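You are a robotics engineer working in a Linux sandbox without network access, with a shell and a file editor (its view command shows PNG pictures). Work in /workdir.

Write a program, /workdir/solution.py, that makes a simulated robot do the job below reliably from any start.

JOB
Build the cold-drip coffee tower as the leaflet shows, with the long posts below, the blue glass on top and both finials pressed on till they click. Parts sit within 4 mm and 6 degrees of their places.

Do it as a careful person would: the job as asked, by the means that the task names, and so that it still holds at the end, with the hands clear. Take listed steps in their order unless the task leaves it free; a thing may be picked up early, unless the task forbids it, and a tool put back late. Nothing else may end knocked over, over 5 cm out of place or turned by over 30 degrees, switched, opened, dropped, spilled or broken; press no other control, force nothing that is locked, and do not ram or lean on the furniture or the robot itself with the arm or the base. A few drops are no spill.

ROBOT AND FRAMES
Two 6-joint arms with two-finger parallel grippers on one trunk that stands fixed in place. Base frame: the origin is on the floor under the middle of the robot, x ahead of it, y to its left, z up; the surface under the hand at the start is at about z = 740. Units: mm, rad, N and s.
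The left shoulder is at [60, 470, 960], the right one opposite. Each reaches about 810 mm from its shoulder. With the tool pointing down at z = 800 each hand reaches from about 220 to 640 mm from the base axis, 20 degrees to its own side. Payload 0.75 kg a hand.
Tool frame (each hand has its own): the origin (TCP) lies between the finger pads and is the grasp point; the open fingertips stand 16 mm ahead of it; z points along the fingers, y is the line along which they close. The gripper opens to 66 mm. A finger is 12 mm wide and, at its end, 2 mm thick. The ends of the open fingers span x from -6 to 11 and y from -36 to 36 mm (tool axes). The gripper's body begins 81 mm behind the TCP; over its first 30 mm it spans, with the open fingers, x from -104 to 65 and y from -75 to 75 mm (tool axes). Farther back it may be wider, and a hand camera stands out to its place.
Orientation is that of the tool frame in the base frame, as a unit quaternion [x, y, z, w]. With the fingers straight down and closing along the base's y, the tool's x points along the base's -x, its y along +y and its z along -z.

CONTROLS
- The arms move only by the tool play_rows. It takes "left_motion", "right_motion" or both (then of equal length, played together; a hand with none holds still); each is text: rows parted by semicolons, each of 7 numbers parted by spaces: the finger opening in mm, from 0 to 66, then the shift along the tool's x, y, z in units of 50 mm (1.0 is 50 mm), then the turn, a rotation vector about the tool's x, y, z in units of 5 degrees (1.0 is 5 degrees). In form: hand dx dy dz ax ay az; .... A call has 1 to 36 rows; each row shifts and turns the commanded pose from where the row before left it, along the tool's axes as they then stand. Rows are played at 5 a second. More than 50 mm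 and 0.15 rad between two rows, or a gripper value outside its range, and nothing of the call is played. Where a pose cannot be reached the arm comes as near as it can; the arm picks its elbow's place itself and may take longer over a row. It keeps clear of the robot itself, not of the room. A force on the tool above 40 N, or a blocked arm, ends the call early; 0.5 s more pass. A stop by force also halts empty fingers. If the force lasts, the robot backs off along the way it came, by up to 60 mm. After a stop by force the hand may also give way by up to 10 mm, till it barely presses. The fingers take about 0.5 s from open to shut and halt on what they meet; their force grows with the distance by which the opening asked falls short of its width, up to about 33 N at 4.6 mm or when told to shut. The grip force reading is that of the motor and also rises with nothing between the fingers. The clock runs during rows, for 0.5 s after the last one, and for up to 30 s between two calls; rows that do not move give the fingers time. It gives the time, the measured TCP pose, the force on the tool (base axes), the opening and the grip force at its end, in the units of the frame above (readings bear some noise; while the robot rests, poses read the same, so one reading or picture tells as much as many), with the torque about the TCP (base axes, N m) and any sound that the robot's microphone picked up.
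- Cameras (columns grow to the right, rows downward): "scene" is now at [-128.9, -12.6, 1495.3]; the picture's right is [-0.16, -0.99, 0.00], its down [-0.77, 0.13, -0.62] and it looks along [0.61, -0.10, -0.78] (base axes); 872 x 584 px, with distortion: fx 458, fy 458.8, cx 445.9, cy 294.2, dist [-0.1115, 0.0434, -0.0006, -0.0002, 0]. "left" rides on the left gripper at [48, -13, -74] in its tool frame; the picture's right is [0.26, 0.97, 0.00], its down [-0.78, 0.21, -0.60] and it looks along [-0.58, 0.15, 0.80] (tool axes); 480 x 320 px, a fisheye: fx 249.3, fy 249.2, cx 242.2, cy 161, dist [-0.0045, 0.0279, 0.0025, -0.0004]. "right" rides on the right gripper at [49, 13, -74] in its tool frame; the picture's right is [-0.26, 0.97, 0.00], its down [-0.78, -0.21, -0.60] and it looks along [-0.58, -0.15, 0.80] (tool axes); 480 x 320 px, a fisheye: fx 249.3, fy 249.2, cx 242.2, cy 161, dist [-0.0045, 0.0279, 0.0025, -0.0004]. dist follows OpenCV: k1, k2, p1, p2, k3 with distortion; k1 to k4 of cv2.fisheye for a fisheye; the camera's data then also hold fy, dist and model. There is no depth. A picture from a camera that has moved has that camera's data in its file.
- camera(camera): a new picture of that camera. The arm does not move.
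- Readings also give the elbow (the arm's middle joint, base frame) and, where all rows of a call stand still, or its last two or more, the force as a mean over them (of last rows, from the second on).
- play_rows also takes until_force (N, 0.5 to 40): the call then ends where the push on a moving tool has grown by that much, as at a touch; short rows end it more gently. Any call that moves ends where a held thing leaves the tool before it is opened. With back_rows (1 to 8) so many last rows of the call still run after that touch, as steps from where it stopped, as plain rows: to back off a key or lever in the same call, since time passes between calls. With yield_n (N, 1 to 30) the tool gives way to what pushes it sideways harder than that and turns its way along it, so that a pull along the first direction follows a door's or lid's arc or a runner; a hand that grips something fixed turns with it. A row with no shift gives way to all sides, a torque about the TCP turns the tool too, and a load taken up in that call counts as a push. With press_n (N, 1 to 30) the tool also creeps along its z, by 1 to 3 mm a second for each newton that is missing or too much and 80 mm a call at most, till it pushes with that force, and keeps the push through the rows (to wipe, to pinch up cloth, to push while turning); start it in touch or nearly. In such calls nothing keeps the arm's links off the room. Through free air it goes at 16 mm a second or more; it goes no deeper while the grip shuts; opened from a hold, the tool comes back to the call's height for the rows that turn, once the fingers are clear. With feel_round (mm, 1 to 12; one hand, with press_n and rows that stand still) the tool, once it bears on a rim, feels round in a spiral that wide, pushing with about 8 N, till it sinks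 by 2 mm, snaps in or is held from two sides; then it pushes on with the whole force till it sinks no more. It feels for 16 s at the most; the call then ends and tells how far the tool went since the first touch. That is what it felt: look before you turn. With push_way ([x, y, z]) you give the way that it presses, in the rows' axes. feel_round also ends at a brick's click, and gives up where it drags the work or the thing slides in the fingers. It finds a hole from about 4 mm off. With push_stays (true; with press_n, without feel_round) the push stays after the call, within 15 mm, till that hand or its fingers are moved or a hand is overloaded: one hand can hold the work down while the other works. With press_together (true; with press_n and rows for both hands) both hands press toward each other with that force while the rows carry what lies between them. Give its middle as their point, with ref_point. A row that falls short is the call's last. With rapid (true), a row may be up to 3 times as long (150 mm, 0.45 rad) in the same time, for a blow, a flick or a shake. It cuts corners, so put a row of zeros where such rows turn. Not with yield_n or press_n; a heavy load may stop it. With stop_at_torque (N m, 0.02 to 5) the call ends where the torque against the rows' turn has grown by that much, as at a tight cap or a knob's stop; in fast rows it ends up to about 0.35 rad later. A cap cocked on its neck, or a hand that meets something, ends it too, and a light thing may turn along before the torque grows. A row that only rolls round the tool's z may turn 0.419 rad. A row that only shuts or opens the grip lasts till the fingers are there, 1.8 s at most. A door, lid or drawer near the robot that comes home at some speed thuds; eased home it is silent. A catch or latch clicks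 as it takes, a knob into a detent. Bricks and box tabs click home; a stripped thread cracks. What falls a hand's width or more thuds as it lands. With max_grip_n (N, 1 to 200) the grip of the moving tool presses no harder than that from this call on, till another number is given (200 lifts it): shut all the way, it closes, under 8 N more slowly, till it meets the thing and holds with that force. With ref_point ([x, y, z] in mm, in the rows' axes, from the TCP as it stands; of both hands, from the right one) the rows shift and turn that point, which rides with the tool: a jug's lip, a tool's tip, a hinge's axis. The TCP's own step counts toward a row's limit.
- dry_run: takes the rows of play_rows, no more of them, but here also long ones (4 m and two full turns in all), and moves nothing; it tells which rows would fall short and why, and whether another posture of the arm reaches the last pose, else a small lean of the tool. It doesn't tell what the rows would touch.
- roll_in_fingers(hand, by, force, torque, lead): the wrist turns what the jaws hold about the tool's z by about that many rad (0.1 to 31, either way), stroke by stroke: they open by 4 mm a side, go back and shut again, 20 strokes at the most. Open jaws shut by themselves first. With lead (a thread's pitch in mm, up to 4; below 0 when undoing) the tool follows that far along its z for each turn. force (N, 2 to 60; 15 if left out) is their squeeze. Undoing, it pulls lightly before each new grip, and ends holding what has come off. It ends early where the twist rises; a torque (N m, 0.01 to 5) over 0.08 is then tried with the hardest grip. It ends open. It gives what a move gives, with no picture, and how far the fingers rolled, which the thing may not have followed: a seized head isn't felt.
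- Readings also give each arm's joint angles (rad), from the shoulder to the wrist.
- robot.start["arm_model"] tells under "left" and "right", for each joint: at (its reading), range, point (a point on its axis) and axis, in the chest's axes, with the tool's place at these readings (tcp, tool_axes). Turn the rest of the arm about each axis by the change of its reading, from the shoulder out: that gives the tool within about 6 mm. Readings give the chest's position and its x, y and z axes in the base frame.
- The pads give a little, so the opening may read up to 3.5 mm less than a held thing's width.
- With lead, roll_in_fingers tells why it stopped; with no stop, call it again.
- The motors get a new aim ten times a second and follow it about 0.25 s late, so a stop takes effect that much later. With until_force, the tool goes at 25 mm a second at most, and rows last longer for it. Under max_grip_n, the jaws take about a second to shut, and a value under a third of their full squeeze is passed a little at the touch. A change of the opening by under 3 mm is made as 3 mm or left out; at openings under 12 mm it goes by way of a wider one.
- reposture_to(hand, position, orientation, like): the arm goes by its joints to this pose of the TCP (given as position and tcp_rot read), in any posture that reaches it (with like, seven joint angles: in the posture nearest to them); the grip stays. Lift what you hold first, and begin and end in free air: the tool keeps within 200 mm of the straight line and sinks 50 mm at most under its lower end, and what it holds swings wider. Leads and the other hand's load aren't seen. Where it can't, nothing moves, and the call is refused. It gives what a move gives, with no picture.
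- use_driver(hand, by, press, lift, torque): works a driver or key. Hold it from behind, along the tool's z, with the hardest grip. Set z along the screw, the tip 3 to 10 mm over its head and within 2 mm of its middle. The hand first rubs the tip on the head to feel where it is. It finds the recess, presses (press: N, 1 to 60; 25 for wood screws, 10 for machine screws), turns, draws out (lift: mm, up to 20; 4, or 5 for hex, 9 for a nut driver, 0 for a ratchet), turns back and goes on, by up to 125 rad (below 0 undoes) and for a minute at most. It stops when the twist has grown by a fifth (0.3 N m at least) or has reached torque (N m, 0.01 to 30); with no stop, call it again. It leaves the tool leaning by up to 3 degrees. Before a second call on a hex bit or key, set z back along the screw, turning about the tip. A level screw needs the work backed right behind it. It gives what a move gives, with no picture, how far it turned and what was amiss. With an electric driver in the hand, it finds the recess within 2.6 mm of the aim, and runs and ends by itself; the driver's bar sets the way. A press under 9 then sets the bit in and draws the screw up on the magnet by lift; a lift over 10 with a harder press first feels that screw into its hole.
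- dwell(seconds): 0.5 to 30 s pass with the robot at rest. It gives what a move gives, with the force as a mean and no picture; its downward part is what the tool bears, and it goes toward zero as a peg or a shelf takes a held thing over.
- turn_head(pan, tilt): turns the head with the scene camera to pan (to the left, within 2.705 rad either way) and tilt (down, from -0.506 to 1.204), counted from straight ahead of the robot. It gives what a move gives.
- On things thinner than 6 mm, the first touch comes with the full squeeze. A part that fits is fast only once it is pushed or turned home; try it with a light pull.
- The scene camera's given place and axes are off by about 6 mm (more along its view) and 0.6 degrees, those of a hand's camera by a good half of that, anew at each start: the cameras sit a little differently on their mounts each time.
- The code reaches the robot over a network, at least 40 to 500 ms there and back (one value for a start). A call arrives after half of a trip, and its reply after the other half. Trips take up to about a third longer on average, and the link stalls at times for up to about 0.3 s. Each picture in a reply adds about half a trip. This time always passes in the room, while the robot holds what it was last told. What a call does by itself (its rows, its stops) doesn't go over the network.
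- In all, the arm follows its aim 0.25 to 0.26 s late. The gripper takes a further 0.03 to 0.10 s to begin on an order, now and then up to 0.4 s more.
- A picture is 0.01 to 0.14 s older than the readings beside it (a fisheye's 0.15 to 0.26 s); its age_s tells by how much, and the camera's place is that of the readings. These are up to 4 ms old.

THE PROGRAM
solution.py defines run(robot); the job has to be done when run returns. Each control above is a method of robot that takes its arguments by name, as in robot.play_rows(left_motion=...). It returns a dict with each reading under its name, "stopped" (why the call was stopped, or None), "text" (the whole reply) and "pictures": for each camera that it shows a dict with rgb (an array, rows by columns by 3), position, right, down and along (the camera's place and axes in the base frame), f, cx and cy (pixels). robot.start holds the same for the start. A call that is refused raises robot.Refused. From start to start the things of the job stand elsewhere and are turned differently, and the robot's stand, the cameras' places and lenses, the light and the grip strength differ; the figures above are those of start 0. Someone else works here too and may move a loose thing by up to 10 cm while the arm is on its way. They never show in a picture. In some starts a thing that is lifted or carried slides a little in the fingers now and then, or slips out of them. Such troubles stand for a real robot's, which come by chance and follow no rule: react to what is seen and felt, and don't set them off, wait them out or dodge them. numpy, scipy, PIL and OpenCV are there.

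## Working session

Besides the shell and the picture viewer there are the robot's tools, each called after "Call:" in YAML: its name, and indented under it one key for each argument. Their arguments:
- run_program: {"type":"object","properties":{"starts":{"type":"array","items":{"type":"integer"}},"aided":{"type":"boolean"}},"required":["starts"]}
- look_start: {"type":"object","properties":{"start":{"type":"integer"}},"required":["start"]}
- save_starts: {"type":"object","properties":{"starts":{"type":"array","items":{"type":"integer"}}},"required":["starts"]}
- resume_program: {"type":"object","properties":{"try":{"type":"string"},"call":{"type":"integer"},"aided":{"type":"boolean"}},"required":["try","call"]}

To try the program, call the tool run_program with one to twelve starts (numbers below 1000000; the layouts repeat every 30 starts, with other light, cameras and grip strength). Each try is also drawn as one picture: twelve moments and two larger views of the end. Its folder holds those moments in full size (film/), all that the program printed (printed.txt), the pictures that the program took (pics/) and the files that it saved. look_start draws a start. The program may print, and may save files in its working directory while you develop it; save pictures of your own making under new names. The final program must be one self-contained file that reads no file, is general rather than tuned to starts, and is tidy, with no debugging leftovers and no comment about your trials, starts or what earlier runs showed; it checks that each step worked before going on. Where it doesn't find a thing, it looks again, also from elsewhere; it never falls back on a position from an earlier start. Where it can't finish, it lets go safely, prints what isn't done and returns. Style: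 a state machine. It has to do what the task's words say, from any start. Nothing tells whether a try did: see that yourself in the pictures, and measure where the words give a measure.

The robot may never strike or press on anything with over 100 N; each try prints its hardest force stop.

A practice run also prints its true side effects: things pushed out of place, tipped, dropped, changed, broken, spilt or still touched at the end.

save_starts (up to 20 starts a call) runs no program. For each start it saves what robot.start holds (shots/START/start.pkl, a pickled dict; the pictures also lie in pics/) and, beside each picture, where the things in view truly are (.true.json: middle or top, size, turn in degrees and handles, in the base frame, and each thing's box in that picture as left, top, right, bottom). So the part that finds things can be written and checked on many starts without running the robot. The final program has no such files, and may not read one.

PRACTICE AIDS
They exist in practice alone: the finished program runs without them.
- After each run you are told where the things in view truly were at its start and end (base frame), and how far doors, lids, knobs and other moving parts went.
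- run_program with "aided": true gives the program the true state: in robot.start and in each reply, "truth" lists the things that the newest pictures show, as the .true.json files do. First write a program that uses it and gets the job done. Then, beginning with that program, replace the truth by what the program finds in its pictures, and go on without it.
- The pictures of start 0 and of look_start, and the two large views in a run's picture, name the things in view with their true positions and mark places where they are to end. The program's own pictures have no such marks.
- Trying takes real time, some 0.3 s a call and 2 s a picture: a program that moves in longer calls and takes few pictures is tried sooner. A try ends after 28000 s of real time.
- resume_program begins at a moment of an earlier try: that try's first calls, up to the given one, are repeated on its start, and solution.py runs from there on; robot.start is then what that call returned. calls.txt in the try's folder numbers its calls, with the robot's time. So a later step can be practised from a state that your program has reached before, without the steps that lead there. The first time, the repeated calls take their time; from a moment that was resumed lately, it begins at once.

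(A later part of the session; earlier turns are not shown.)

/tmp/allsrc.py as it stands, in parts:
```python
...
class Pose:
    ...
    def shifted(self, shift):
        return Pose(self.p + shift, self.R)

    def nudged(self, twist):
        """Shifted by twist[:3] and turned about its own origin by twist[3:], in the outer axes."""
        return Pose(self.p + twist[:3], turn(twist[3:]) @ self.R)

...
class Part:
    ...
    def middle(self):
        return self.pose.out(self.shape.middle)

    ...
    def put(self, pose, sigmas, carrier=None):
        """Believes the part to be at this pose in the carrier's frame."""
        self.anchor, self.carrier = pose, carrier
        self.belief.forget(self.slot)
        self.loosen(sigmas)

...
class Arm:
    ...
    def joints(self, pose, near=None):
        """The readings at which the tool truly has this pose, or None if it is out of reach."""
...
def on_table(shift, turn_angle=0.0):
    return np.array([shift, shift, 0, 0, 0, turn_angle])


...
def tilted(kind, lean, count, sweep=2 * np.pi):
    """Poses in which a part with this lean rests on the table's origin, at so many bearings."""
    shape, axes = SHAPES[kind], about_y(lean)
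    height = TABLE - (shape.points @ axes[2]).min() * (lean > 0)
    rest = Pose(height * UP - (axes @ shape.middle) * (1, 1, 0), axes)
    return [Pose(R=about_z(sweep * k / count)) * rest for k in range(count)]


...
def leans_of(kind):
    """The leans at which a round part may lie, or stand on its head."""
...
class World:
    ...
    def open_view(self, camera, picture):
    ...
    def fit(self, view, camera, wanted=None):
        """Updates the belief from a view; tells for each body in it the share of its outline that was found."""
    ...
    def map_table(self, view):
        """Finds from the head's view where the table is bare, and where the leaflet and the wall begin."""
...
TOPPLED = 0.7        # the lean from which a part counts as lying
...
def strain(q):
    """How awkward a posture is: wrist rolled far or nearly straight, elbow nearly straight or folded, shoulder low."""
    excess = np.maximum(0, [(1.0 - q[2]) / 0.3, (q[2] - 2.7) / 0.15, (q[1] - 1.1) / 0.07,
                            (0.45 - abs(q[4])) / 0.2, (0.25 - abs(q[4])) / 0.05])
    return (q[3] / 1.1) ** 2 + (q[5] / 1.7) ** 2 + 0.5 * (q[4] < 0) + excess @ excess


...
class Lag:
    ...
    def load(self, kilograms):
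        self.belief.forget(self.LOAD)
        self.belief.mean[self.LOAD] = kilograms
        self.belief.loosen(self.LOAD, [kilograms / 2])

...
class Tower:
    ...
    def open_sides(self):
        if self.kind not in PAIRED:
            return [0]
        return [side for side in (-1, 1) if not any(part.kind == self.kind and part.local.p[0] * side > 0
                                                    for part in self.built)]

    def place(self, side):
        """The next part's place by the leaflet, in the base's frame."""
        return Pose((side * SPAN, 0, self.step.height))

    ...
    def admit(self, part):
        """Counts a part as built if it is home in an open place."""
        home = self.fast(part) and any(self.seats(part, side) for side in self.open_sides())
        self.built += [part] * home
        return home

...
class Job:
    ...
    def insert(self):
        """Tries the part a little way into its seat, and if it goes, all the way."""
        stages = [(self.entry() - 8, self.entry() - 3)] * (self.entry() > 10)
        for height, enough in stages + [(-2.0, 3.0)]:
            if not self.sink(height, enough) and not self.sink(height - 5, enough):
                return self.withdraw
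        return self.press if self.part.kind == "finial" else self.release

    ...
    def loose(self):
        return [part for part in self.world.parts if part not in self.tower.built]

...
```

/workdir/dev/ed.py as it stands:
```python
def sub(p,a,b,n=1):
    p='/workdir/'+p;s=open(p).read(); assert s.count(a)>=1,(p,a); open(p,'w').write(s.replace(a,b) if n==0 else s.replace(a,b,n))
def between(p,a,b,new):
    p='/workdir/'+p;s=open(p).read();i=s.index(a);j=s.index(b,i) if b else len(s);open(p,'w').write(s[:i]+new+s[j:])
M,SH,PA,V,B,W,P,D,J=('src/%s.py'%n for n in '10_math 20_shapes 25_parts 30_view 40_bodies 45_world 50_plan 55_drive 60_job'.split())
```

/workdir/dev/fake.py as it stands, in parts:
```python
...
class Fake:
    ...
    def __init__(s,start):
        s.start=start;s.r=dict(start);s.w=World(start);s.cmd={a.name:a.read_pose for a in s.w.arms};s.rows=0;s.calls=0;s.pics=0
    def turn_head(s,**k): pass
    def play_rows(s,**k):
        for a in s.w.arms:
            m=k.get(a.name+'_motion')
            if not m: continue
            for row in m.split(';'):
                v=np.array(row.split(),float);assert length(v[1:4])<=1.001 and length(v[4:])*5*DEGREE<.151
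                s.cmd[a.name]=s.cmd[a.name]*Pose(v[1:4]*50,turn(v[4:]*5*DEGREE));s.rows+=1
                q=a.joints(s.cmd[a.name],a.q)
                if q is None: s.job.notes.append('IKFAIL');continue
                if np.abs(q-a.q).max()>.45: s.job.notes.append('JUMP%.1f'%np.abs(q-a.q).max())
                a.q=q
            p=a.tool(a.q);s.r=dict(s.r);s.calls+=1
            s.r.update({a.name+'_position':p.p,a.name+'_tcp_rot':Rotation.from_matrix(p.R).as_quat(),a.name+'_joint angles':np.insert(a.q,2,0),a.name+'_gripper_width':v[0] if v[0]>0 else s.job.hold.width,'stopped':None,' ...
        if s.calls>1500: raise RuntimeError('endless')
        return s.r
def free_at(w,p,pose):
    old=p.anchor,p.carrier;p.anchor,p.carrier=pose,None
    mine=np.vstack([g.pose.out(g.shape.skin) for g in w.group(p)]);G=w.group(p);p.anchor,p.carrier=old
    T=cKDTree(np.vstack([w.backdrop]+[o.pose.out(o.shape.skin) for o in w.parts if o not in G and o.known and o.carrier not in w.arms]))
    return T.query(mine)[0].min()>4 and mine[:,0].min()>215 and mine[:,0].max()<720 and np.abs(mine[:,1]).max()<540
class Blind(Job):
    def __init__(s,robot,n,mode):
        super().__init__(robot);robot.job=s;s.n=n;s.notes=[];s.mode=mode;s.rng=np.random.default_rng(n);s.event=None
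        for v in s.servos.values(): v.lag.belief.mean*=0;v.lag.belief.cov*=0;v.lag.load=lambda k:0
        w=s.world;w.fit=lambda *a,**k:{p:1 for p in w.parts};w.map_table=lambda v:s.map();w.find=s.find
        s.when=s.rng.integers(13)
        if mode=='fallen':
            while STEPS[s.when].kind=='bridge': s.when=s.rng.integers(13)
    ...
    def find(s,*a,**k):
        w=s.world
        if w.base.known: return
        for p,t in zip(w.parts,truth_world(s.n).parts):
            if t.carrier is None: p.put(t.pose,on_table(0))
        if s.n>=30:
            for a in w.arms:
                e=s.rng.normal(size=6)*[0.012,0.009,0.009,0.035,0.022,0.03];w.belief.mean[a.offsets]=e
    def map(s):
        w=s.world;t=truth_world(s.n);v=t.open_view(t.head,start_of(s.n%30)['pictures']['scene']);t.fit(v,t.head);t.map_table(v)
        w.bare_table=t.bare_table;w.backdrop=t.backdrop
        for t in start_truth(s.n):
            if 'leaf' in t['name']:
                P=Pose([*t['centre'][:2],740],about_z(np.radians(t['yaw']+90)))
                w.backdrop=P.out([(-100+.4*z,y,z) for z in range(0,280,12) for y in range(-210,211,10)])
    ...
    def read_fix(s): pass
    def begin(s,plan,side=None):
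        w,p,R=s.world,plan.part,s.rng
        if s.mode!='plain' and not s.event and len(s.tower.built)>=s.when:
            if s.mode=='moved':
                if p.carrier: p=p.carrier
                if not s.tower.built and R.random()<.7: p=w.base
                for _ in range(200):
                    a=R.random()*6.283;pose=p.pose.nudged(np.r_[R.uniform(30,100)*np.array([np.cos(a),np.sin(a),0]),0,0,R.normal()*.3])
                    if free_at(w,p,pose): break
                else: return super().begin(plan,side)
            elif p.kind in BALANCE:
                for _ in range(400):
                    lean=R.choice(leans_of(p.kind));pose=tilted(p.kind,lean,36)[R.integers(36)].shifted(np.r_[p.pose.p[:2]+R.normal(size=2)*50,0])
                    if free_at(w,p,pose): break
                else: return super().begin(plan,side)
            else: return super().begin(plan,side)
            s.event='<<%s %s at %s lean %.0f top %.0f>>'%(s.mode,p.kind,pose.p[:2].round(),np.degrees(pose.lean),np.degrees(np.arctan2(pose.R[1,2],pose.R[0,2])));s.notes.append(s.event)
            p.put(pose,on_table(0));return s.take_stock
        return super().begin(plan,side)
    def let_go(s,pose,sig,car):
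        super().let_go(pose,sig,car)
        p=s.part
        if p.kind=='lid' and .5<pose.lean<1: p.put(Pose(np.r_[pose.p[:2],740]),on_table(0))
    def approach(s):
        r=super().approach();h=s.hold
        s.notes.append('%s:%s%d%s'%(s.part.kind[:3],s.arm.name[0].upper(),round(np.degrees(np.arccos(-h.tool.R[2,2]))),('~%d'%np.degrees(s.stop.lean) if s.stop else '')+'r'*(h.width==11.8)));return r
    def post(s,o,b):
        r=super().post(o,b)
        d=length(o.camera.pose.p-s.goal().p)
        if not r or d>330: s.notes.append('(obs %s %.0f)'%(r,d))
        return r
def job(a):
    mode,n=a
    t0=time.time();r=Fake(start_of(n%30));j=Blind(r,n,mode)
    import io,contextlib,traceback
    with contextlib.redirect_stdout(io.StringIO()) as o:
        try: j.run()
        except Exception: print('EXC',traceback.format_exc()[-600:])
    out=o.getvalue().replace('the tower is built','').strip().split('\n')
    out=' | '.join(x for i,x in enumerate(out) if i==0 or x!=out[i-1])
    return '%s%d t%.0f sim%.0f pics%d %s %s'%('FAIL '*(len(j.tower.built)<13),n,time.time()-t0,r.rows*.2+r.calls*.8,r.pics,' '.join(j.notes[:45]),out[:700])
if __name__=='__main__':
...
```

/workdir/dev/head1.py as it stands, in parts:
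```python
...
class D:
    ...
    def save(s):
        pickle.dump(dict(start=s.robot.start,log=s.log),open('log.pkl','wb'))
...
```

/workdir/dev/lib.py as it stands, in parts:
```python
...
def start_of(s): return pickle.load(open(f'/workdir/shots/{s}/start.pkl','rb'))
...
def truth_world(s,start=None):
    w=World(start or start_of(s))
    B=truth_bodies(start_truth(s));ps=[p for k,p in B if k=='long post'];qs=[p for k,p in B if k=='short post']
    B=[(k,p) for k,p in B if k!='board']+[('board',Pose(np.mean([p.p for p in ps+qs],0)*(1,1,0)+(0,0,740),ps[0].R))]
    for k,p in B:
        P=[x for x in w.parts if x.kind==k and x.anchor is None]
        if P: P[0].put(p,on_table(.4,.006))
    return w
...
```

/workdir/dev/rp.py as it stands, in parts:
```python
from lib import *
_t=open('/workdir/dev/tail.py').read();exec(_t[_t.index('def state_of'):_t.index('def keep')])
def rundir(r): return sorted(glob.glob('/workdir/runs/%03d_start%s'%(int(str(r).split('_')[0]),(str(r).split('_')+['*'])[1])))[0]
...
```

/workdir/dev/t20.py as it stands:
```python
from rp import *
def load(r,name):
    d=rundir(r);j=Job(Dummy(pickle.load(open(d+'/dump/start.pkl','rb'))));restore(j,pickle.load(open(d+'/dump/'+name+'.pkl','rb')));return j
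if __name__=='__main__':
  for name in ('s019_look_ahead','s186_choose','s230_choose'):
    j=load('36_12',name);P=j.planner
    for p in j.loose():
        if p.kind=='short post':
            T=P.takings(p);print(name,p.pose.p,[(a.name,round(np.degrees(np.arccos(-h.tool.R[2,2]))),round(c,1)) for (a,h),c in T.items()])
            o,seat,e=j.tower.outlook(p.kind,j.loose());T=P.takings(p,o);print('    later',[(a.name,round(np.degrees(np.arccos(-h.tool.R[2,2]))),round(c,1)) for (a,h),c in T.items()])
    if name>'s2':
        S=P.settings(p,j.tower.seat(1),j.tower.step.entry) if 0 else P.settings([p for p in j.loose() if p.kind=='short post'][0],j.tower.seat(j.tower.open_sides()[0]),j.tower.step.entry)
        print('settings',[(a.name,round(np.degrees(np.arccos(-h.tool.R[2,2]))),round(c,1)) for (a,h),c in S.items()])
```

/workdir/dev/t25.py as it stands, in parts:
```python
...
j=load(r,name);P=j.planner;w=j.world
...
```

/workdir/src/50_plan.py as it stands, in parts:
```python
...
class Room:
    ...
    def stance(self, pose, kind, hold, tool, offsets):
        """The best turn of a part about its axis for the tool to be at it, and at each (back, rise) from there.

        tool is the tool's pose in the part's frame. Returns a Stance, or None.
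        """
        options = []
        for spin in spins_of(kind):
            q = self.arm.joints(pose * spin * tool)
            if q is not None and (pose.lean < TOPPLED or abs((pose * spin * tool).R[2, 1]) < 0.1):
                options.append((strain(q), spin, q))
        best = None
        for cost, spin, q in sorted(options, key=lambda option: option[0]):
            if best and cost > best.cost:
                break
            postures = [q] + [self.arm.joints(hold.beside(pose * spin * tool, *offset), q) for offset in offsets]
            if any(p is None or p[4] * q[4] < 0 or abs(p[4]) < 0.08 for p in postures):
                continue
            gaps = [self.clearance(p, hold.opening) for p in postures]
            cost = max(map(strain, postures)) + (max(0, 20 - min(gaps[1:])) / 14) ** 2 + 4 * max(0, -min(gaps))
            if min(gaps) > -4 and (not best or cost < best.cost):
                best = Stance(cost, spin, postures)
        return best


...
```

```bash
cd /workdir && export OMP_NUM_THREADS=1 && cat > /tmp/e.py <<'EOF'
import sys; sys.path.insert(0,'/workdir/dev')
from ed import *
sub(P,'''            q = self.arm.joints(pose * spin * tool)
            if q is not None and (pose.lean < TOPPLED or abs((pose * spin * tool).R[2, 1]) < 0.1):
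                options.append((strain(q), spin, q))
        best = None
        for cost, spin, q in sorted(options, key=lambda option: option[0]):
''','''            askew = abs((pose * spin * tool).R[2, 1])
            if askew < 0.7 and (q := self.arm.joints(pose * spin * tool)) is not None:
                options.append((strain(q) + 12 * askew ** 2, 12 * askew ** 2, spin, q))
        best = None
        for cost, extra, spin, q in sorted(options, key=lambda option: option[0]):
''')
sub(P,"cost = max(map(strain, postures)) + (max(","cost = extra + max(map(strain, postures)) + (max(")
F='dev/fake.py'
between(F,"    def begin(s,plan,side=None):","    def let_go(",'''    def begin(s,plan,side=None):
        w,p,R=s.world,plan.part,s.rng
        if s.mode=='moved' and not s.event and len(s.tower.built)>=s.when:
            if p.carrier: p=p.carrier
            if not s.tower.built and R.random()<.7: p=w.base
            for _ in range(200):
                a=R.random()*6.283;pose=p.pose.nudged(np.r_[R.uniform(30,100)*np.array([np.cos(a),np.sin(a),0]),0,0,R.normal()*.3])
                if free_at(w,p,pose): break
            else: return super().begin(plan,side)
            s.event='<<%s %s at %s>>'%(s.mode,p.kind,pose.p[:2].round());s.notes.append(s.event)
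            p.put(pose,on_table(0));return s.take_stock
        return super().begin(plan,side)
    def calibrate(s,arm):
        if s.mode=='fallen': arm.calibrated=True
        else: super().calibrate(arm)
    def look_ahead(s):
        w,R,T=s.world,s.rng,s.tower
        if s.mode=='fallen':
            if s.event and len(T.built)>s.when: s.ok=True;return None
            if not s.event:
                while len(T.built)<s.when:
                    p=R.choice([p for p in s.loose() if p.kind==T.kind]);p.put(T.place(R.choice(T.open_sides())),on_table(0),w.base);T.clicked.add(p);assert T.admit(p)
                p=R.choice([p for p in s.loose() if p.kind==T.kind])
                for _ in range(1000):
                    L=leans_of(p.kind);lean=R.choice(L+[l for l in L if l<3]*2);at=p.pose.p+R.uniform(0,.7)*(w.base.pose.p-p.pose.p)
                    pose=tilted(p.kind,lean,36)[R.integers(36)].shifted(np.r_[at[:2]+R.normal(size=2)*45,0])
                    if free_at(w,p,pose): break
                p.put(pose,on_table(0))
                s.event='<<%s at %s lean %.0f top %.0f>>'%(p.kind,p.middle[:2].round(),np.degrees(pose.lean),np.degrees(np.arctan2(pose.R[1,2],pose.R[0,2])));s.notes.append(s.event)
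                if s.robot.stop: return None
            return s.choose
        return super().look_ahead()
    def recover(s):
        if s.mode=='fallen' and s.setbacks>1: return None
        return super().recover()
''')
sub(F,"s.rows=0;s.calls=0;s.pics=0","s.rows=0;s.calls=0;s.pics=0;s.stop=False")
sub(F,"s.event=None\n","s.event=None;s.ok=False\n")
sub(F,"'FAIL '*(len(j.tower.built)<13)","'FAIL '*(len(j.tower.built)<13 and not j.ok)")
sub(F,"if s.calls>1500:","if s.calls>(150 if s.job.mode=='fallen' else 1500):")
sub(F,"""        w=s.world;t=truth_world(s.n);v=t.open_view(t.head,start_of(s.n%30)['pictures']['scene']);t.fit(v,t.head);t.map_table(v)
        w.bare_table=t.bare_table;w.backdrop=t.backdrop
""","""        w=s.world;f='/tmp/bare%d.npy'%(s.n%30)
        if not os.path.exists(f):
            t=truth_world(s.n%30);v=t.open_view(t.head,start_of(s.n%30)['pictures']['scene']);t.fit(v,t.head);t.map_table(v);np.save(f,t.bare_table)
        w.bare_table=np.load(f)
""")
sub(F,"truth_world(s.n).parts","truth_world(s.n%30).parts")
EOF
python3 /tmp/e.py; cd dev; python3 t25.py 38 | head -3; timeout 500 python3 fake.py fallen 30:110
```

```text
blue glass [595.95 -14.24 759.12] [583.01  18.83 777.54] lean 62.578818310275445 top 111.3688211182728
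takings [('right', 100, np.float64(7.3)), ('right', 110, np.float64(9.3)), ('right', 120, np.float64(11.6)), ('right', 95, np.float64(17.0))]
settings [('left', 40, np.float64(0.1)), ('left', 45, np.float64(0.1)), ('left', 30, np.float64(0.2)), ('left', 50, np.float64(0.2)), ('left', 55, np.float64(1.1)), ('right', 60, np.float64(1.6)), ('right', 65, np.float64(1.9)), ('left', 80, np.float64(2.1)), ('left', 60, np.float64(2.2)), ('left', 85, np.float64(2.3)), ('left', 65, np.float64(2.7)), ('right', 70, np.float64(3.0)), ('left', 75, np.float64(3.0)), ('left', 70, np.float64(3.1)), ('right', 75, np.float64(3.9)), ('right', 55, np.float64(4.0)), ('right', 80, np.float64(4.9)), ('right', 85, np.float64(6.0))]
30 t6 sim36 pics15 <<long post at [515. 303.] lean 90 top 150>> lon:L40 
FAIL 31 t5 sim11 pics3 <<short post at [505. 188.] lean 90 top 0>> EXC Traceback (most recent call last): |   File "/workdir/dev/fake.py", line 115, in job |     try: j.run() |          ~~~~~^^ |   File "/tmp/allsrc.py", line 1714, in run |     state = state() |   File "/workdir/dev/fake.py", line 103, in approach |     r=super().approach();h=s.hold |   File "/tmp/allsrc.py", line 1823, in approach |     if self.find_near(part, arm.camera, leeway(part)) < AGREES: |        ^^^^^^^^^^^^^^^^^^^^^^^^^^^^^^^^^^^^^^^^^^^^^^^^^^^^^^^ | TypeError: '<' not supported between instances of 'NoneType' and 'float'
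FAIL 32 t3 sim11 pics3 <<blue glass at [ 471. -334.] lean 90 top -150>> EXC Traceback (most recent call last): |   File "/workdir/dev/fake.py", line 115, in job |     try: j.run() |          ~~~~~^^ |   File "/tmp/allsrc.py", line 1714, in run |     state = state() |   File "/workdir/dev/fake.py", line 103, in approach |     r=super().approach();h=s.hold |   File "/tmp/allsrc.py", line 1823, in approach |     if self.find_near(part, arm.camera, leeway(part)) < AGREES: |        ^^^^^^^^^^^^^^^^^^^^^^^^^^^^^^^^^^^^^^^^^^^^^^^^^^^^^^^ | TypeError: '<' not supported between instances of 'NoneType' and 'float'
FAIL 33 t4 sim10 pics3 <<blue glass at [ 622. -214.] lean 90 top -80>> EXC Traceback (most recent call last): |   File "/workdir/dev/fake.py", line 115, in job |     try: j.run() |          ~~~~~^^ |   File "/tmp/allsrc.py", line 1714, in run |     state = state() |   File "/workdir/dev/fake.py", line 103, in approach |     r=super().approach();h=s.hold |   File "/tmp/allsrc.py", line 1823, in approach |     if self.find_near(part, arm.camera, leeway(part)) < AGREES: |        ^^^^^^^^^^^^^^^^^^^^^^^^^^^^^^^^^^^^^^^^^^^^^^^^^^^^^^^ | TypeError: '<' not supported between instances of 'NoneType' and 'float'
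FAIL 34 t10 sim11 pics3 <<carafe at [ 563. -181.] lean 89 top 0>> EXC Traceback (most recent call last): |   File "/workdir/dev/fake.py", line 115, in job |     try: j.run() |          ~~~~~^^ |   File "/tmp/allsrc.py", line 1714, in run |     state = state() |   File "/workdir/dev/fake.py", line 103, in approach |     r=super().approach();h=s.hold |   File "/tmp/allsrc.py", line 1823, in approach |     if self.find_near(part, arm.camera, leeway(part)) < AGREES: |        ^^^^^^^^^^^^^^^^^^^^^^^^^^^^^^^^^^^^^^^^^^^^^^^^^^^^^^^ | TypeError: '<' not supported between instances of 'NoneType' and 'float'
35 t6 sim37 pics15 <<long post at [484. 151.] lean 90 top 140>> lon:L30 
FAIL 36 t14 sim31 pics9 <<amber glass at [ 684. -170.] lean 71 top 120>> blu:R20~0 EXC Traceback (most recent call last): |   File "/workdir/dev/fake.py", line 115, in job |     try: j.run() |          ~~~~~^^ |   File "/tmp/allsrc.py", line 1714, in run |     state = state() |   File "/workdir/dev/fake.py", line 103, in approach |     r=super().approach();h=s.hold |   File "/tmp/allsrc.py", line 1823, in approach |     if self.find_near(part, arm.camera, leeway(part)) < AGREES: |        ^^^^^^^^^^^^^^^^^^^^^^^^^^^^^^^^^^^^^^^^^^^^^^^^^^^^^^^ | TypeError: '<' not supported between instances of 'NoneType' and 'float'
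FAIL 37 t3 sim11 pics3 <<long post at [626. 205.] lean 90 top 100>> EXC Traceback (most recent call last): |   File "/workdir/dev/fake.py", line 115, in job |     try: j.run() |          ~~~~~^^ |   File "/tmp/allsrc.py", line 1714, in run |     state = state() |   File "/workdir/dev/fake.py", line 103, in approach |     r=super().approach();h=s.hold |   File "/tmp/allsrc.py", line 1823, in approach |     if self.find_near(part, arm.camera, leeway(part)) < AGREES: |        ^^^^^^^^^^^^^^^^^^^^^^^^^^^^^^^^^^^^^^^^^^^^^^^^^^^^^^^ | TypeError: '<' not supported between instances of 'NoneType' and 'float'
38 t7 sim38 pics15 <<short post at [422.  39.] lean 90 top 110>> sho:L45 
FAIL 39 t9 sim11 pics3 <<lid at [ 604. -347.] lean 180 top -60>> EXC Traceback (most recent call last): |   File "/workdir/dev/fake.py", line 115, in job |     try: j.run() |          ~~~~~^^ |   File "/tmp/allsrc.py", line 1714, in run |     state = state() |   File "/workdir/dev/fake.py", line 103, in approach |     r=super().approach();h=s.hold |   File "/tmp/allsrc.py", line 1823, in approach |     if self.find_near(part, arm.camera, leeway(part)) < AGREES: |        ^^^^^^^^^^^^^^^^^^^^^^^^^^^^^^^^^^^^^^^^^^^^^^^^^^^^^^^ | TypeError: '<' not supported between instances of 'NoneType' and 'float'
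FAIL 40 t6 sim12 pics3 <<short post at [568. -52.] lean 90 top 70>> EXC Traceback (most recent call last): |   File "/workdir/dev/fake.py", line 115, in job |     try: j.run() |          ~~~~~^^ |   File "/tmp/allsrc.py", line 1714, in run |     state = state() |   File "/workdir/dev/fake.py", line 103, in approach |     r=super().approach();h=s.hold |   File "/tmp/allsrc.py", line 1823, in approach |     if self.find_near(part, arm.camera, leeway(part)) < AGREES: |        ^^^^^^^^^^^^^^^^^^^^^^^^^^^^^^^^^^^^^^^^^^^^^^^^^^^^^^^ | TypeError: '<' not supported between instances of 'NoneType' and 'float'
FAIL 41 t13 sim10 pics3 <<lid at [ 407. -245.] lean 140 top -80>> EXC Traceback (most recent call last): |   File "/workdir/dev/fake.py", line 115, in job |     try: j.run() |          ~~~~~^^ |   File "/tmp/allsrc.py", line 1714, in run |     state = state() |   File "/workdir/dev/fake.py", line 103, in approach |     r=super().approach();h=s.hold |   File "/tmp/allsrc.py", line 1823, in approach |     if self.find_near(part, arm.camera, leeway(part)) < AGREES: |        ^^^^^^^^^^^^^^^^^^^^^^^^^^^^^^^^^^^^^^^^^^^^^^^^^^^^^^^ | TypeError: '<' not supported between instances of 'NoneType' and 'float'
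42 t5 sim36 pics15 <<long post at [593.  51.] lean 90 top 70>> lon:L60 
43 t14 sim36 pics15 <<short post at [ 490. -142.] lean 90 top -30>> sho:R30 (obs True 397) 
44 t6 sim35 pics15 <<long post at [549. 220.] lean 90 top 70>> lon:L20 
FAIL 45 t15 sim11 pics3 <<lid at [ 343. -369.] lean 140 top 10>> EXC Traceback (most recent call last): |   File "/workdir/dev/fake.py", line 115, in job |     try: j.run() |          ~~~~~^^ |   File "/tmp/allsrc.py", line 1714, in run |     state = state() |   File "/workdir/dev/fake.py", line 103, in approach |     r=super().approach();h=s.hold |   File "/tmp/allsrc.py", line 1823, in approach |     if self.find_near(part, arm.camera, leeway(part)) < AGREES: |        ^^^^^^^^^^^^^^^^^^^^^^^^^^^^^^^^^^^^^^^^^^^^^^^^^^^^^^^ | TypeError: '<' not supported between instances of 'NoneType' and 'float'
46 t18 sim34 pics15 <<short post at [505. 149.] lean 90 top -50>> sho:L30 
47 t17 sim34 pics15 <<long post at [539. 202.] lean 90 top -110>> lon:L20 
48 t6 sim35 pics15 <<long post at [473. 215.] lean 90 top -90>> lon:L20 
FAIL 49 t8 sim12 pics3 <<carafe at [ 549. -102.] lean 180 top 80>> EXC Traceback (most recent call last): |   File "/workdir/dev/fake.py", line 115, in job |     try: j.run() |          ~~~~~^^ |   File "/tmp/allsrc.py", line 1714, in run |     state = state() |   File "/workdir/dev/fake.py", line 103, in approach |     r=super().approach();h=s.hold |   File "/tmp/allsrc.py", line 1823, in approach |     if self.find_near(part, arm.camera, leeway(part)) < AGREES: |        ^^^^^^^^^^^^^^^^^^^^^^^^^^^^^^^^^^^^^^^^^^^^^^^^^^^^^^^ | TypeError: '<' not supported between instances of 'NoneType' and 'float'
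FAIL 50 t5 sim14 pics3 <<finial at [ 433. -172.] lean 87 top -160>> EXC Traceback (most recent call last): |   File "/workdir/dev/fake.py", line 115, in job |     try: j.run() |          ~~~~~^^ |   File "/tmp/allsrc.py", line 1714, in run |     state = state() |   File "/workdir/dev/fake.py", line 103, in approach |     r=super().approach();h=s.hold |   File "/tmp/allsrc.py", line 1823, in approach |     if self.find_near(part, arm.camera, leeway(part)) < AGREES: |        ^^^^^^^^^^^^^^^^^^^^^^^^^^^^^^^^^^^^^^^^^^^^^^^^^^^^^^^ | TypeError: '<' not supported between instances of 'NoneType' and 'float'
FAIL 51 t6 sim11 pics3 <<amber glass at [400. -59.] lean 90 top -30>> EXC Traceback (most recent call last): |   File "/workdir/dev/fake.py", line 115, in job |     try: j.run() |          ~~~~~^^ |   File "/tmp/allsrc.py", line 1714, in run |     state = state() |   File "/workdir/dev/fake.py", line 103, in approach |     r=super().approach();h=s.hold |   File "/tmp/allsrc.py", line 1823, in approach |     if self.find_near(part, arm.camera, leeway(part)) < AGREES: |        ^^^^^^^^^^^^^^^^^^^^^^^^^^^^^^^^^^^^^^^^^^^^^^^^^^^^^^^ | TypeError: '<' not supported between instances of 'NoneType' and 'float'
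FAIL 52 t11 sim11 pics3 <<lid at [ 299. -242.] lean 180 top -170>> EXC Traceback (most recent call last): |   File "/workdir/dev/fake.py", line 115, in job |     try: j.run() |          ~~~~~^^ |   File "/tmp/allsrc.py", line 1714, in run |     state = state() |   File "/workdir/dev/fake.py", line 103, in approach |     r=super().approach();h=s.hold |   File "/tmp/allsrc.py", line 1823, in approach |     if self.find_near(part, arm.camera, leeway(part)) < AGREES: |        ^^^^^^^^^^^^^^^^^^^^^^^^^^^^^^^^^^^^^^^^^^^^^^^^^^^^^^^ | TypeError: '<' not supported between instances of 'NoneType' and 'float'
53 t14 sim38 pics15 <<finial at [364. -11.] lean 87 top 170>> fin:R40 
FAIL 54 t4 sim11 pics3 <<amber glass at [ 269. -137.] lean 90 top -90>> EXC Traceback (most recent call last): |   File "/workdir/dev/fake.py", line 115, in job |     try: j.run() |          ~~~~~^^ |   File "/tmp/allsrc.py", line 1714, in run |     state = state() |   File "/workdir/dev/fake.py", line 103, in approach |     r=super().approach();h=s.hold |   File "/tmp/allsrc.py", line 1823, in approach |     if self.find_near(part, arm.camera, leeway(part)) < AGREES: |        ^^^^^^^^^^^^^^^^^^^^^^^^^^^^^^^^^^^^^^^^^^^^^^^^^^^^^^^ | TypeError: '<' not supported between instances of 'NoneType' and 'float'
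FAIL 55 t16 sim13 pics3 <<lid at [ 483. -237.] lean 140 top 150>> EXC Traceback (most recent call last): |   File "/workdir/dev/fake.py", line 115, in job |     try: j.run() |          ~~~~~^^ |   File "/tmp/allsrc.py", line 1714, in run |     state = state() |   File "/workdir/dev/fake.py", line 103, in approach |     r=super().approach();h=s.hold |   File "/tmp/allsrc.py", line 1823, in approach |     if self.find_near(part, arm.camera, leeway(part)) < AGREES: |        ^^^^^^^^^^^^^^^^^^^^^^^^^^^^^^^^^^^^^^^^^^^^^^^^^^^^^^^ | TypeError: '<' not supported between instances of 'NoneType' and 'float'
FAIL 56 t3 sim9 pics3 <<amber glass at [ 377. -395.] lean 71 top -60>> EXC Traceback (most recent call last): |   File "/workdir/dev/fake.py", line 115, in job |     try: j.run() |          ~~~~~^^ |   File "/tmp/allsrc.py", line 1714, in run |     state = state() |   File "/workdir/dev/fake.py", line 103, in approach |     r=super().approach();h=s.hold |   File "/tmp/allsrc.py", line 1823, in approach |     if self.find_near(part, arm.camera, leeway(part)) < AGREES: |        ^^^^^^^^^^^^^^^^^^^^^^^^^^^^^^^^^^^^^^^^^^^^^^^^^^^^^^^ | TypeError: '<' not supported between instances of 'NoneType' and 'float'
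FAIL 57 t7 sim12 pics3 <<carafe at [ 670. -118.] lean 89 top 90>> EXC Traceback (most recent call last): |   File "/workdir/dev/fake.py", line 115, in job |     try: j.run() |          ~~~~~^^ |   File "/tmp/allsrc.py", line 1714, in run |     state = state() |   File "/workdir/dev/fake.py", line 103, in approach |     r=super().approach();h=s.hold |   File "/tmp/allsrc.py", line 1823, in approach |     if self.find_near(part, arm.camera, leeway(part)) < AGREES: |        ^^^^^^^^^^^^^^^^^^^^^^^^^^^^^^^^^^^^^^^^^^^^^^^^^^^^^^^ | TypeError: '<' not supported between instances of 'NoneType' and 'float'
58 t13 sim35 pics15 <<short post at [530. 111.] lean 90 top -30>> sho:L20 
FAIL 59 t13 sim12 pics3 <<finial at [ 606. -295.] lean 87 top 80>> EXC Traceback (most recent call last): |   File "/workdir/dev/fake.py", line 115, in job |     try: j.run() |          ~~~~~^^ |   File "/tmp/allsrc.py", line 1714, in run |     state = state() |   File "/workdir/dev/fake.py", line 103, in approach |     r=super().approach();h=s.hold |   File "/tmp/allsrc.py", line 1823, in approach |     if self.find_near(part, arm.camera, leeway(part)) < AGREES: |        ^^^^^^^^^^^^^^^^^^^^^^^^^^^^^^^^^^^^^^^^^^^^^^^^^^^^^^^ | TypeError: '<' not supported between instances of 'NoneType' and 'float'
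FAIL 60 t3 sim11 pics3 <<long post at [478. 238.] lean 90 top 70>> EXC Traceback (most recent call last): |   File "/workdir/dev/fake.py", line 115, in job |     try: j.run() |          ~~~~~^^ |   File "/tmp/allsrc.py", line 1714, in run |     state = state() |   File "/workdir/dev/fake.py", line 103, in approach |     r=super().approach();h=s.hold |   File "/tmp/allsrc.py", line 1823, in approach |     if self.find_near(part, arm.camera, leeway(part)) < AGREES: |        ^^^^^^^^^^^^^^^^^^^^^^^^^^^^^^^^^^^^^^^^^^^^^^^^^^^^^^^ | TypeError: '<' not supported between instances of 'NoneType' and 'float'
FAIL 61 t5 sim12 pics3 <<filter at [ 545. -152.] lean 99 top 80>> EXC Traceback (most recent call last): |   File "/workdir/dev/fake.py", line 115, in job |     try: j.run() |          ~~~~~^^ |   File "/tmp/allsrc.py", line 1714, in run |     state = state() |   File "/workdir/dev/fake.py", line 103, in approach |     r=super().approach();h=s.hold |   File "/tmp/allsrc.py", line 1823, in approach |     if self.find_near(part, arm.camera, leeway(part)) < AGREES: |        ^^^^^^^^^^^^^^^^^^^^^^^^^^^^^^^^^^^^^^^^^^^^^^^^^^^^^^^ | TypeError: '<' not supported between instances of 'NoneType' and 'float'
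FAIL 62 t5 sim11 pics3 <<filter at [ 565. -138.] lean 99 top -70>> EXC Traceback (most recent call last): |   File "/workdir/dev/fake.py", line 115, in job |     try: j.run() |          ~~~~~^^ |   File "/tmp/allsrc.py", line 1714, in run |     state = state() |   File "/workdir/dev/fake.py", line 103, in approach |     r=super().approach();h=s.hold |   File "/tmp/allsrc.py", line 1823, in approach |     if self.find_near(part, arm.camera, leeway(part)) < AGREES: |        ^^^^^^^^^^^^^^^^^^^^^^^^^^^^^^^^^^^^^^^^^^^^^^^^^^^^^^^ | TypeError: '<' not supported between instances of 'NoneType' and 'float'
< truncated lines 37-48 >
...r: '<' not supported between instances of 'NoneType' and 'float'
FAIL 75 t2 sim12 pics3 <<long post at [570.  87.] lean 90 top 80>> EXC Traceback (most recent call last): |   File "/workdir/dev/fake.py", line 115, in job |     try: j.run() |          ~~~~~^^ |   File "/tmp/allsrc.py", line 1714, in run |     state = state() |   File "/workdir/dev/fake.py", line 103, in approach |     r=super().approach();h=s.hold |   File "/tmp/allsrc.py", line 1823, in approach |     if self.find_near(part, arm.camera, leeway(part)) < AGREES: |        ^^^^^^^^^^^^^^^^^^^^^^^^^^^^^^^^^^^^^^^^^^^^^^^^^^^^^^^ | TypeError: '<' not supported between instances of 'NoneType' and 'float'
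FAIL 76 t7 sim11 pics3 <<short post at [547. 119.] lean 90 top -40>> EXC Traceback (most recent call last): |   File "/workdir/dev/fake.py", line 115, in job |     try: j.run() |          ~~~~~^^ |   File "/tmp/allsrc.py", line 1714, in run |     state = state() |   File "/workdir/dev/fake.py", line 103, in approach |     r=super().approach();h=s.hold |   File "/tmp/allsrc.py", line 1823, in approach |     if self.find_near(part, arm.camera, leeway(part)) < AGREES: |        ^^^^^^^^^^^^^^^^^^^^^^^^^^^^^^^^^^^^^^^^^^^^^^^^^^^^^^^ | TypeError: '<' not supported between instances of 'NoneType' and 'float'
FAIL 77 t3 sim12 pics3 <<carafe at [ 406. -137.] lean 89 top 110>> EXC Traceback (most recent call last): |   File "/workdir/dev/fake.py", line 115, in job |     try: j.run() |          ~~~~~^^ |   File "/tmp/allsrc.py", line 1714, in run |     state = state() |   File "/workdir/dev/fake.py", line 103, in approach |     r=super().approach();h=s.hold |   File "/tmp/allsrc.py", line 1823, in approach |     if self.find_near(part, arm.camera, leeway(part)) < AGREES: |        ^^^^^^^^^^^^^^^^^^^^^^^^^^^^^^^^^^^^^^^^^^^^^^^^^^^^^^^ | TypeError: '<' not supported between instances of 'NoneType' and 'float'
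78 t6 sim40 pics15 <<finial at [329. 129.] lean 87 top 50>> fin:R30 
79 t5 sim38 pics15 <<long post at [447. 103.] lean 90 top 20>> lon:L45 
FAIL 80 t6 sim11 pics3 <<blue glass at [ 497. -303.] lean 180 top -170>> EXC Traceback (most recent call last): |   File "/workdir/dev/fake.py", line 115, in job |     try: j.run() |          ~~~~~^^ |   File "/tmp/allsrc.py", line 1714, in run |     state = state() |   File "/workdir/dev/fake.py", line 103, in approach |     r=super().approach();h=s.hold |   File "/tmp/allsrc.py", line 1823, in approach |     if self.find_near(part, arm.camera, leeway(part)) < AGREES: |        ^^^^^^^^^^^^^^^^^^^^^^^^^^^^^^^^^^^^^^^^^^^^^^^^^^^^^^^ | TypeError: '<' not supported between instances of 'NoneType' and 'float'
FAIL 81 t6 sim11 pics3 <<carafe at [ 583. -181.] lean 180 top 110>> EXC Traceback (most recent call last): |   File "/workdir/dev/fake.py", line 115, in job |     try: j.run() |          ~~~~~^^ |   File "/tmp/allsrc.py", line 1714, in run |     state = state() |   File "/workdir/dev/fake.py", line 103, in approach |     r=super().approach();h=s.hold |   File "/tmp/allsrc.py", line 1823, in approach |     if self.find_near(part, arm.camera, leeway(part)) < AGREES: |        ^^^^^^^^^^^^^^^^^^^^^^^^^^^^^^^^^^^^^^^^^^^^^^^^^^^^^^^ | TypeError: '<' not supported between instances of 'NoneType' and 'float'
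82 t8 sim40 pics15 <<finial at [ 506. -140.] lean 87 top -90>> fin:L40 
83 t11 sim44 pics15 <<finial at [ 349. -229.] lean 180 top 110>> fin:L55 
84 t15 sim39 pics15 <<finial at [485. -71.] lean 180 top 110>> fin:L50 
85 t25 sim39 pics15 <<finial at [245.  -6.] lean 87 top 140>> fin:R40 
FAIL 86 t8 sim11 pics3 <<lid at [ 453. -262.] lean 180 top -40>> EXC Traceback (most recent call last): |   File "/workdir/dev/fake.py", line 115, in job |     try: j.run() |          ~~~~~^^ |   File "/tmp/allsrc.py", line 1714, in run |     state = state() |   File "/workdir/dev/fake.py", line 103, in approach |     r=super().approach();h=s.hold |   File "/tmp/allsrc.py", line 1823, in approach |     if self.find_near(part, arm.camera, leeway(part)) < AGREES: |        ^^^^^^^^^^^^^^^^^^^^^^^^^^^^^^^^^^^^^^^^^^^^^^^^^^^^^^^ | TypeError: '<' not supported between instances of 'NoneType' and 'float'
FAIL 87 t6 sim12 pics3 <<short post at [616. 235.] lean 90 top -80>> EXC Traceback (most recent call last): |   File "/workdir/dev/fake.py", line 115, in job |     try: j.run() |          ~~~~~^^ |   File "/tmp/allsrc.py", line 1714, in run |     state = state() |   File "/workdir/dev/fake.py", line 103, in approach |     r=super().approach();h=s.hold |   File "/tmp/allsrc.py", line 1823, in approach |     if self.find_near(part, arm.camera, leeway(part)) < AGREES: |        ^^^^^^^^^^^^^^^^^^^^^^^^^^^^^^^^^^^^^^^^^^^^^^^^^^^^^^^ | TypeError: '<' not supported between instances of 'NoneType' and 'float'
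88 t5 sim35 pics15 <<short post at [383. 167.] lean 90 top -90>> sho:L50 
FAIL 89 t6 sim11 pics3 <<blue glass at [ 447. -328.] lean 180 top -100>> EXC Traceback (most recent call last): |   File "/workdir/dev/fake.py", line 115, in job |     try: j.run() |          ~~~~~^^ |   File "/tmp/allsrc.py", line 1714, in run |     state = state() |   File "/workdir/dev/fake.py", line 103, in approach |     r=super().approach();h=s.hold |   File "/tmp/allsrc.py", line 1823, in approach |     if self.find_near(part, arm.camera, leeway(part)) < AGREES: |        ^^^^^^^^^^^^^^^^^^^^^^^^^^^^^^^^^^^^^^^^^^^^^^^^^^^^^^^ | TypeError: '<' not supported between instances of 'NoneType' and 'float'
FAIL 90 t2 sim12 pics3 <<amber glass at [379. -89.] lean 71 top -110>> EXC Traceback (most recent call last): |   File "/workdir/dev/fake.py", line 115, in job |     try: j.run() |          ~~~~~^^ |   File "/tmp/allsrc.py", line 1714, in run |     state = state() |   File "/workdir/dev/fake.py", line 103, in approach |     r=super().approach();h=s.hold |   File "/tmp/allsrc.py", line 1823, in approach |     if self.find_near(part, arm.camera, leeway(part)) < AGREES: |        ^^^^^^^^^^^^^^^^^^^^^^^^^^^^^^^^^^^^^^^^^^^^^^^^^^^^^^^ | TypeError: '<' not supported between instances of 'NoneType' and 'float'
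91 t3 sim41 pics15 <<finial at [524.   6.] lean 87 top 30>> fin:L40 
FAIL 92 t2 sim14 pics3 <<filter at [543. -84.] lean 99 top 180>> EXC Traceback (most recent call last): |   File "/workdir/dev/fake.py", line 115, in job |     try: j.run() |          ~~~~~^^ |   File "/tmp/allsrc.py", line 1714, in run |     state = state() |   File "/workdir/dev/fake.py", line 103, in approach |     r=super().approach();h=s.hold |   File "/tmp/allsrc.py", line 1823, in approach |     if self.find_near(part, arm.camera, leeway(part)) < AGREES: |        ^^^^^^^^^^^^^^^^^^^^^^^^^^^^^^^^^^^^^^^^^^^^^^^^^^^^^^^ | TypeError: '<' not supported between instances of 'NoneType' and 'float'
FAIL 93 t16 sim9 pics3 <<lid at [ 302. -397.] lean 140 top -30>> EXC Traceback (most recent call last): |   File "/workdir/dev/fake.py", line 115, in job |     try: j.run() |          ~~~~~^^ |   File "/tmp/allsrc.py", line 1714, in run |     state = state() |   File "/workdir/dev/fake.py", line 103, in approach |     r=super().approach();h=s.hold |   File "/tmp/allsrc.py", line 1823, in approach |     if self.find_near(part, arm.camera, leeway(part)) < AGREES: |        ^^^^^^^^^^^^^^^^^^^^^^^^^^^^^^^^^^^^^^^^^^^^^^^^^^^^^^^ | TypeError: '<' not supported between instances of 'NoneType' and 'float'
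FAIL 94 t2 sim11 pics3 <<carafe at [ 542. -215.] lean 89 top -50>> EXC Traceback (most recent call last): |   File "/workdir/dev/fake.py", line 115, in job |     try: j.run() |          ~~~~~^^ |   File "/tmp/allsrc.py", line 1714, in run |     state = state() |   File "/workdir/dev/fake.py", line 103, in approach |     r=super().approach();h=s.hold |   File "/tmp/allsrc.py", line 1823, in approach |     if self.find_near(part, arm.camera, leeway(part)) < AGREES: |        ^^^^^^^^^^^^^^^^^^^^^^^^^^^^^^^^^^^^^^^^^^^^^^^^^^^^^^^ | TypeError: '<' not supported between instances of 'NoneType' and 'float'
FAIL 95 t3 sim15 pics3 <<filter at [ 360. -284.] lean 99 top -160>> EXC Traceback (most recent call last): |   File "/workdir/dev/fake.py", line 115, in job |     try: j.run() |          ~~~~~^^ |   File "/tmp/allsrc.py", line 1714, in run |     state = state() |   File "/workdir/dev/fake.py", line 103, in approach |     r=super().approach();h=s.hold |   File "/tmp/allsrc.py", line 1823, in approach |     if self.find_near(part, arm.camera, leeway(part)) < AGREES: |        ^^^^^^^^^^^^^^^^^^^^^^^^^^^^^^^^^^^^^^^^^^^^^^^^^^^^^^^ | TypeError: '<' not supported between instances of 'NoneType' and 'float'
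FAIL 96 t7 sim12 pics3 <<finial at [ 569. -268.] lean 87 top 150>> EXC Traceback (most recent call last): |   File "/workdir/dev/fake.py", line 115, in job |     try: j.run() |          ~~~~~^^ |   File "/tmp/allsrc.py", line 1714, in run |     state = state() |   File "/workdir/dev/fake.py", line 103, in approach |     r=super().approach();h=s.hold |   File "/tmp/allsrc.py", line 1823, in approach |     if self.find_near(part, arm.camera, leeway(part)) < AGREES: |        ^^^^^^^^^^^^^^^^^^^^^^^^^^^^^^^^^^^^^^^^^^^^^^^^^^^^^^^ | TypeError: '<' not supported between instances of 'NoneType' and 'float'
97 t5 sim38 pics15 <<long post at [472. 109.] lean 90 top 80>> lon:L50 
FAIL 98 t12 sim12 pics3 <<amber glass at [ 601. -162.] lean 90 top 90>> EXC Traceback (most recent call last): |   File "/workdir/dev/fake.py", line 115, in job |     try: j.run() |          ~~~~~^^ |   File "/tmp/allsrc.py", line 1714, in run |     state = state() |   File "/workdir/dev/fake.py", line 103, in approach |     r=super().approach();h=s.hold |   File "/tmp/allsrc.py", line 1823, in approach |     if self.find_near(part, arm.camera, leeway(part)) < AGREES: |        ^^^^^^^^^^^^^^^^^^^^^^^^^^^^^^^^^^^^^^^^^^^^^^^^^^^^^^^ | TypeError: '<' not supported between instances of 'NoneType' and 'float'
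FAIL 99 t11 sim11 pics3 <<lid at [ 617. -362.] lean 140 top -30>> EXC Traceback (most recent call last): |   File "/workdir/dev/fake.py", line 115, in job |     try: j.run() |          ~~~~~^^ |   File "/tmp/allsrc.py", line 1714, in run |     state = state() |   File "/workdir/dev/fake.py", line 103, in approach |     r=super().approach();h=s.hold |   File "/tmp/allsrc.py", line 1823, in approach |     if self.find_near(part, arm.camera, leeway(part)) < AGREES: |        ^^^^^^^^^^^^^^^^^^^^^^^^^^^^^^^^^^^^^^^^^^^^^^^^^^^^^^^ | TypeError: '<' not supported between instances of 'NoneType' and 'float'
100 t11 sim38 pics15 <<finial at [ 530. -311.] lean 87 top 40>> fin:R20 
FAIL 101 t2 sim10 pics3 <<amber glass at [ 460. -185.] lean 71 top 10>> EXC Traceback (most recent call last): |   File "/workdir/dev/fake.py", line 115, in job |     try: j.run() |          ~~~~~^^ |   File "/tmp/allsrc.py", line 1714, in run |     state = state() |   File "/workdir/dev/fake.py", line 103, in approach |     r=super().approach();h=s.hold |   File "/tmp/allsrc.py", line 1823, in approach |     if self.find_near(part, arm.camera, leeway(part)) < AGREES: |        ^^^^^^^^^^^^^^^^^^^^^^^^^^^^^^^^^^^^^^^^^^^^^^^^^^^^^^^ | TypeError: '<' not supported between instances of 'NoneType' and 'float'
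FAIL 102 t7 sim11 pics3 <<filter at [ 358. -195.] lean 99 top 40>> EXC Traceback (most recent call last): |   File "/workdir/dev/fake.py", line 115, in job |     try: j.run() |          ~~~~~^^ |   File "/tmp/allsrc.py", line 1714, in run |     state = state() |   File "/workdir/dev/fake.py", line 103, in approach |     r=super().approach();h=s.hold |   File "/tmp/allsrc.py", line 1823, in approach |     if self.find_near(part, arm.camera, leeway(part)) < AGREES: |        ^^^^^^^^^^^^^^^^^^^^^^^^^^^^^^^^^^^^^^^^^^^^^^^^^^^^^^^ | TypeError: '<' not supported between instances of 'NoneType' and 'float'
FAIL 103 t3 sim10 pics3 <<short post at [ 504. -107.] lean 90 top 90>> EXC Traceback (most recent call last): |   File "/workdir/dev/fake.py", line 115, in job |     try: j.run() |          ~~~~~^^ |   File "/tmp/allsrc.py", line 1714, in run |     state = state() |   File "/workdir/dev/fake.py", line 103, in approach |     r=super().approach();h=s.hold |   File "/tmp/allsrc.py", line 1823, in approach |     if self.find_near(part, arm.camera, leeway(part)) < AGREES: |        ^^^^^^^^^^^^^^^^^^^^^^^^^^^^^^^^^^^^^^^^^^^^^^^^^^^^^^^ | TypeError: '<' not supported between instances of 'NoneType' and 'float'
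104 t12 sim41 pics15 <<finial at [ 521. -121.] lean 180 top 120>> fin:L30 
FAIL 105 t7 sim11 pics3 <<lid at [ 382. -300.] lean 180 top 170>> EXC Traceback (most recent call last): |   File "/workdir/dev/fake.py", line 115, in job |     try: j.run() |          ~~~~~^^ |   File "/tmp/allsrc.py", line 1714, in run |     state = state() |   File "/workdir/dev/fake.py", line 103, in approach |     r=super().approach();h=s.hold |   File "/tmp/allsrc.py", line 1823, in approach |     if self.find_near(part, arm.camera, leeway(part)) < AGREES: |        ^^^^^^^^^^^^^^^^^^^^^^^^^^^^^^^^^^^^^^^^^^^^^^^^^^^^^^^ | TypeError: '<' not supported between instances of 'NoneType' and 'float'
FAIL 106 t2 sim11 pics3 <<short post at [513. 134.] lean 90 top 130>> EXC Traceback (most recent call last): |   File "/workdir/dev/fake.py", line 115, in job |     try: j.run() |          ~~~~~^^ |   File "/tmp/allsrc.py", line 1714, in run |     state = state() |   File "/workdir/dev/fake.py", line 103, in approach |     r=super().approach();h=s.hold |   File "/tmp/allsrc.py", line 1823, in approach |     if self.find_near(part, arm.camera, leeway(part)) < AGREES: |        ^^^^^^^^^^^^^^^^^^^^^^^^^^^^^^^^^^^^^^^^^^^^^^^^^^^^^^^ | TypeError: '<' not supported between instances of 'NoneType' and 'float'
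107 t5 sim34 pics15 <<long post at [538. 311.] lean 90 top 100>> lon:L20 
FAIL 108 t3 sim11 pics3 <<carafe at [ 375. -163.] lean 89 top 0>> EXC Traceback (most recent call last): |   File "/workdir/dev/fake.py", line 115, in job |     try: j.run() |          ~~~~~^^ |   File "/tmp/allsrc.py", line 1714, in run |     state = state() |   File "/workdir/dev/fake.py", line 103, in approach |     r=super().approach();h=s.hold |   File "/tmp/allsrc.py", line 1823, in approach |     if self.find_near(part, arm.camera, leeway(part)) < AGREES: |        ^^^^^^^^^^^^^^^^^^^^^^^^^^^^^^^^^^^^^^^^^^^^^^^^^^^^^^^ | TypeError: '<' not supported between instances of 'NoneType' and 'float'
FAIL 109 t4 sim12 pics3 <<short post at [530. 124.] lean 90 top 30>> EXC Traceback (most recent call last): |   File "/workdir/dev/fake.py", line 115, in job |     try: j.run() |          ~~~~~^^ |   File "/tmp/allsrc.py", line 1714, in run |     state = state() |   File "/workdir/dev/fake.py", line 103, in approach |     r=super().approach();h=s.hold |   File "/tmp/allsrc.py", line 1823, in approach |     if self.find_near(part, arm.camera, leeway(part)) < AGREES: |        ^^^^^^^^^^^^^^^^^^^^^^^^^^^^^^^^^^^^^^^^^^^^^^^^^^^^^^^ | TypeError: '<' not supported between instances of 'NoneType' and 'float'
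```

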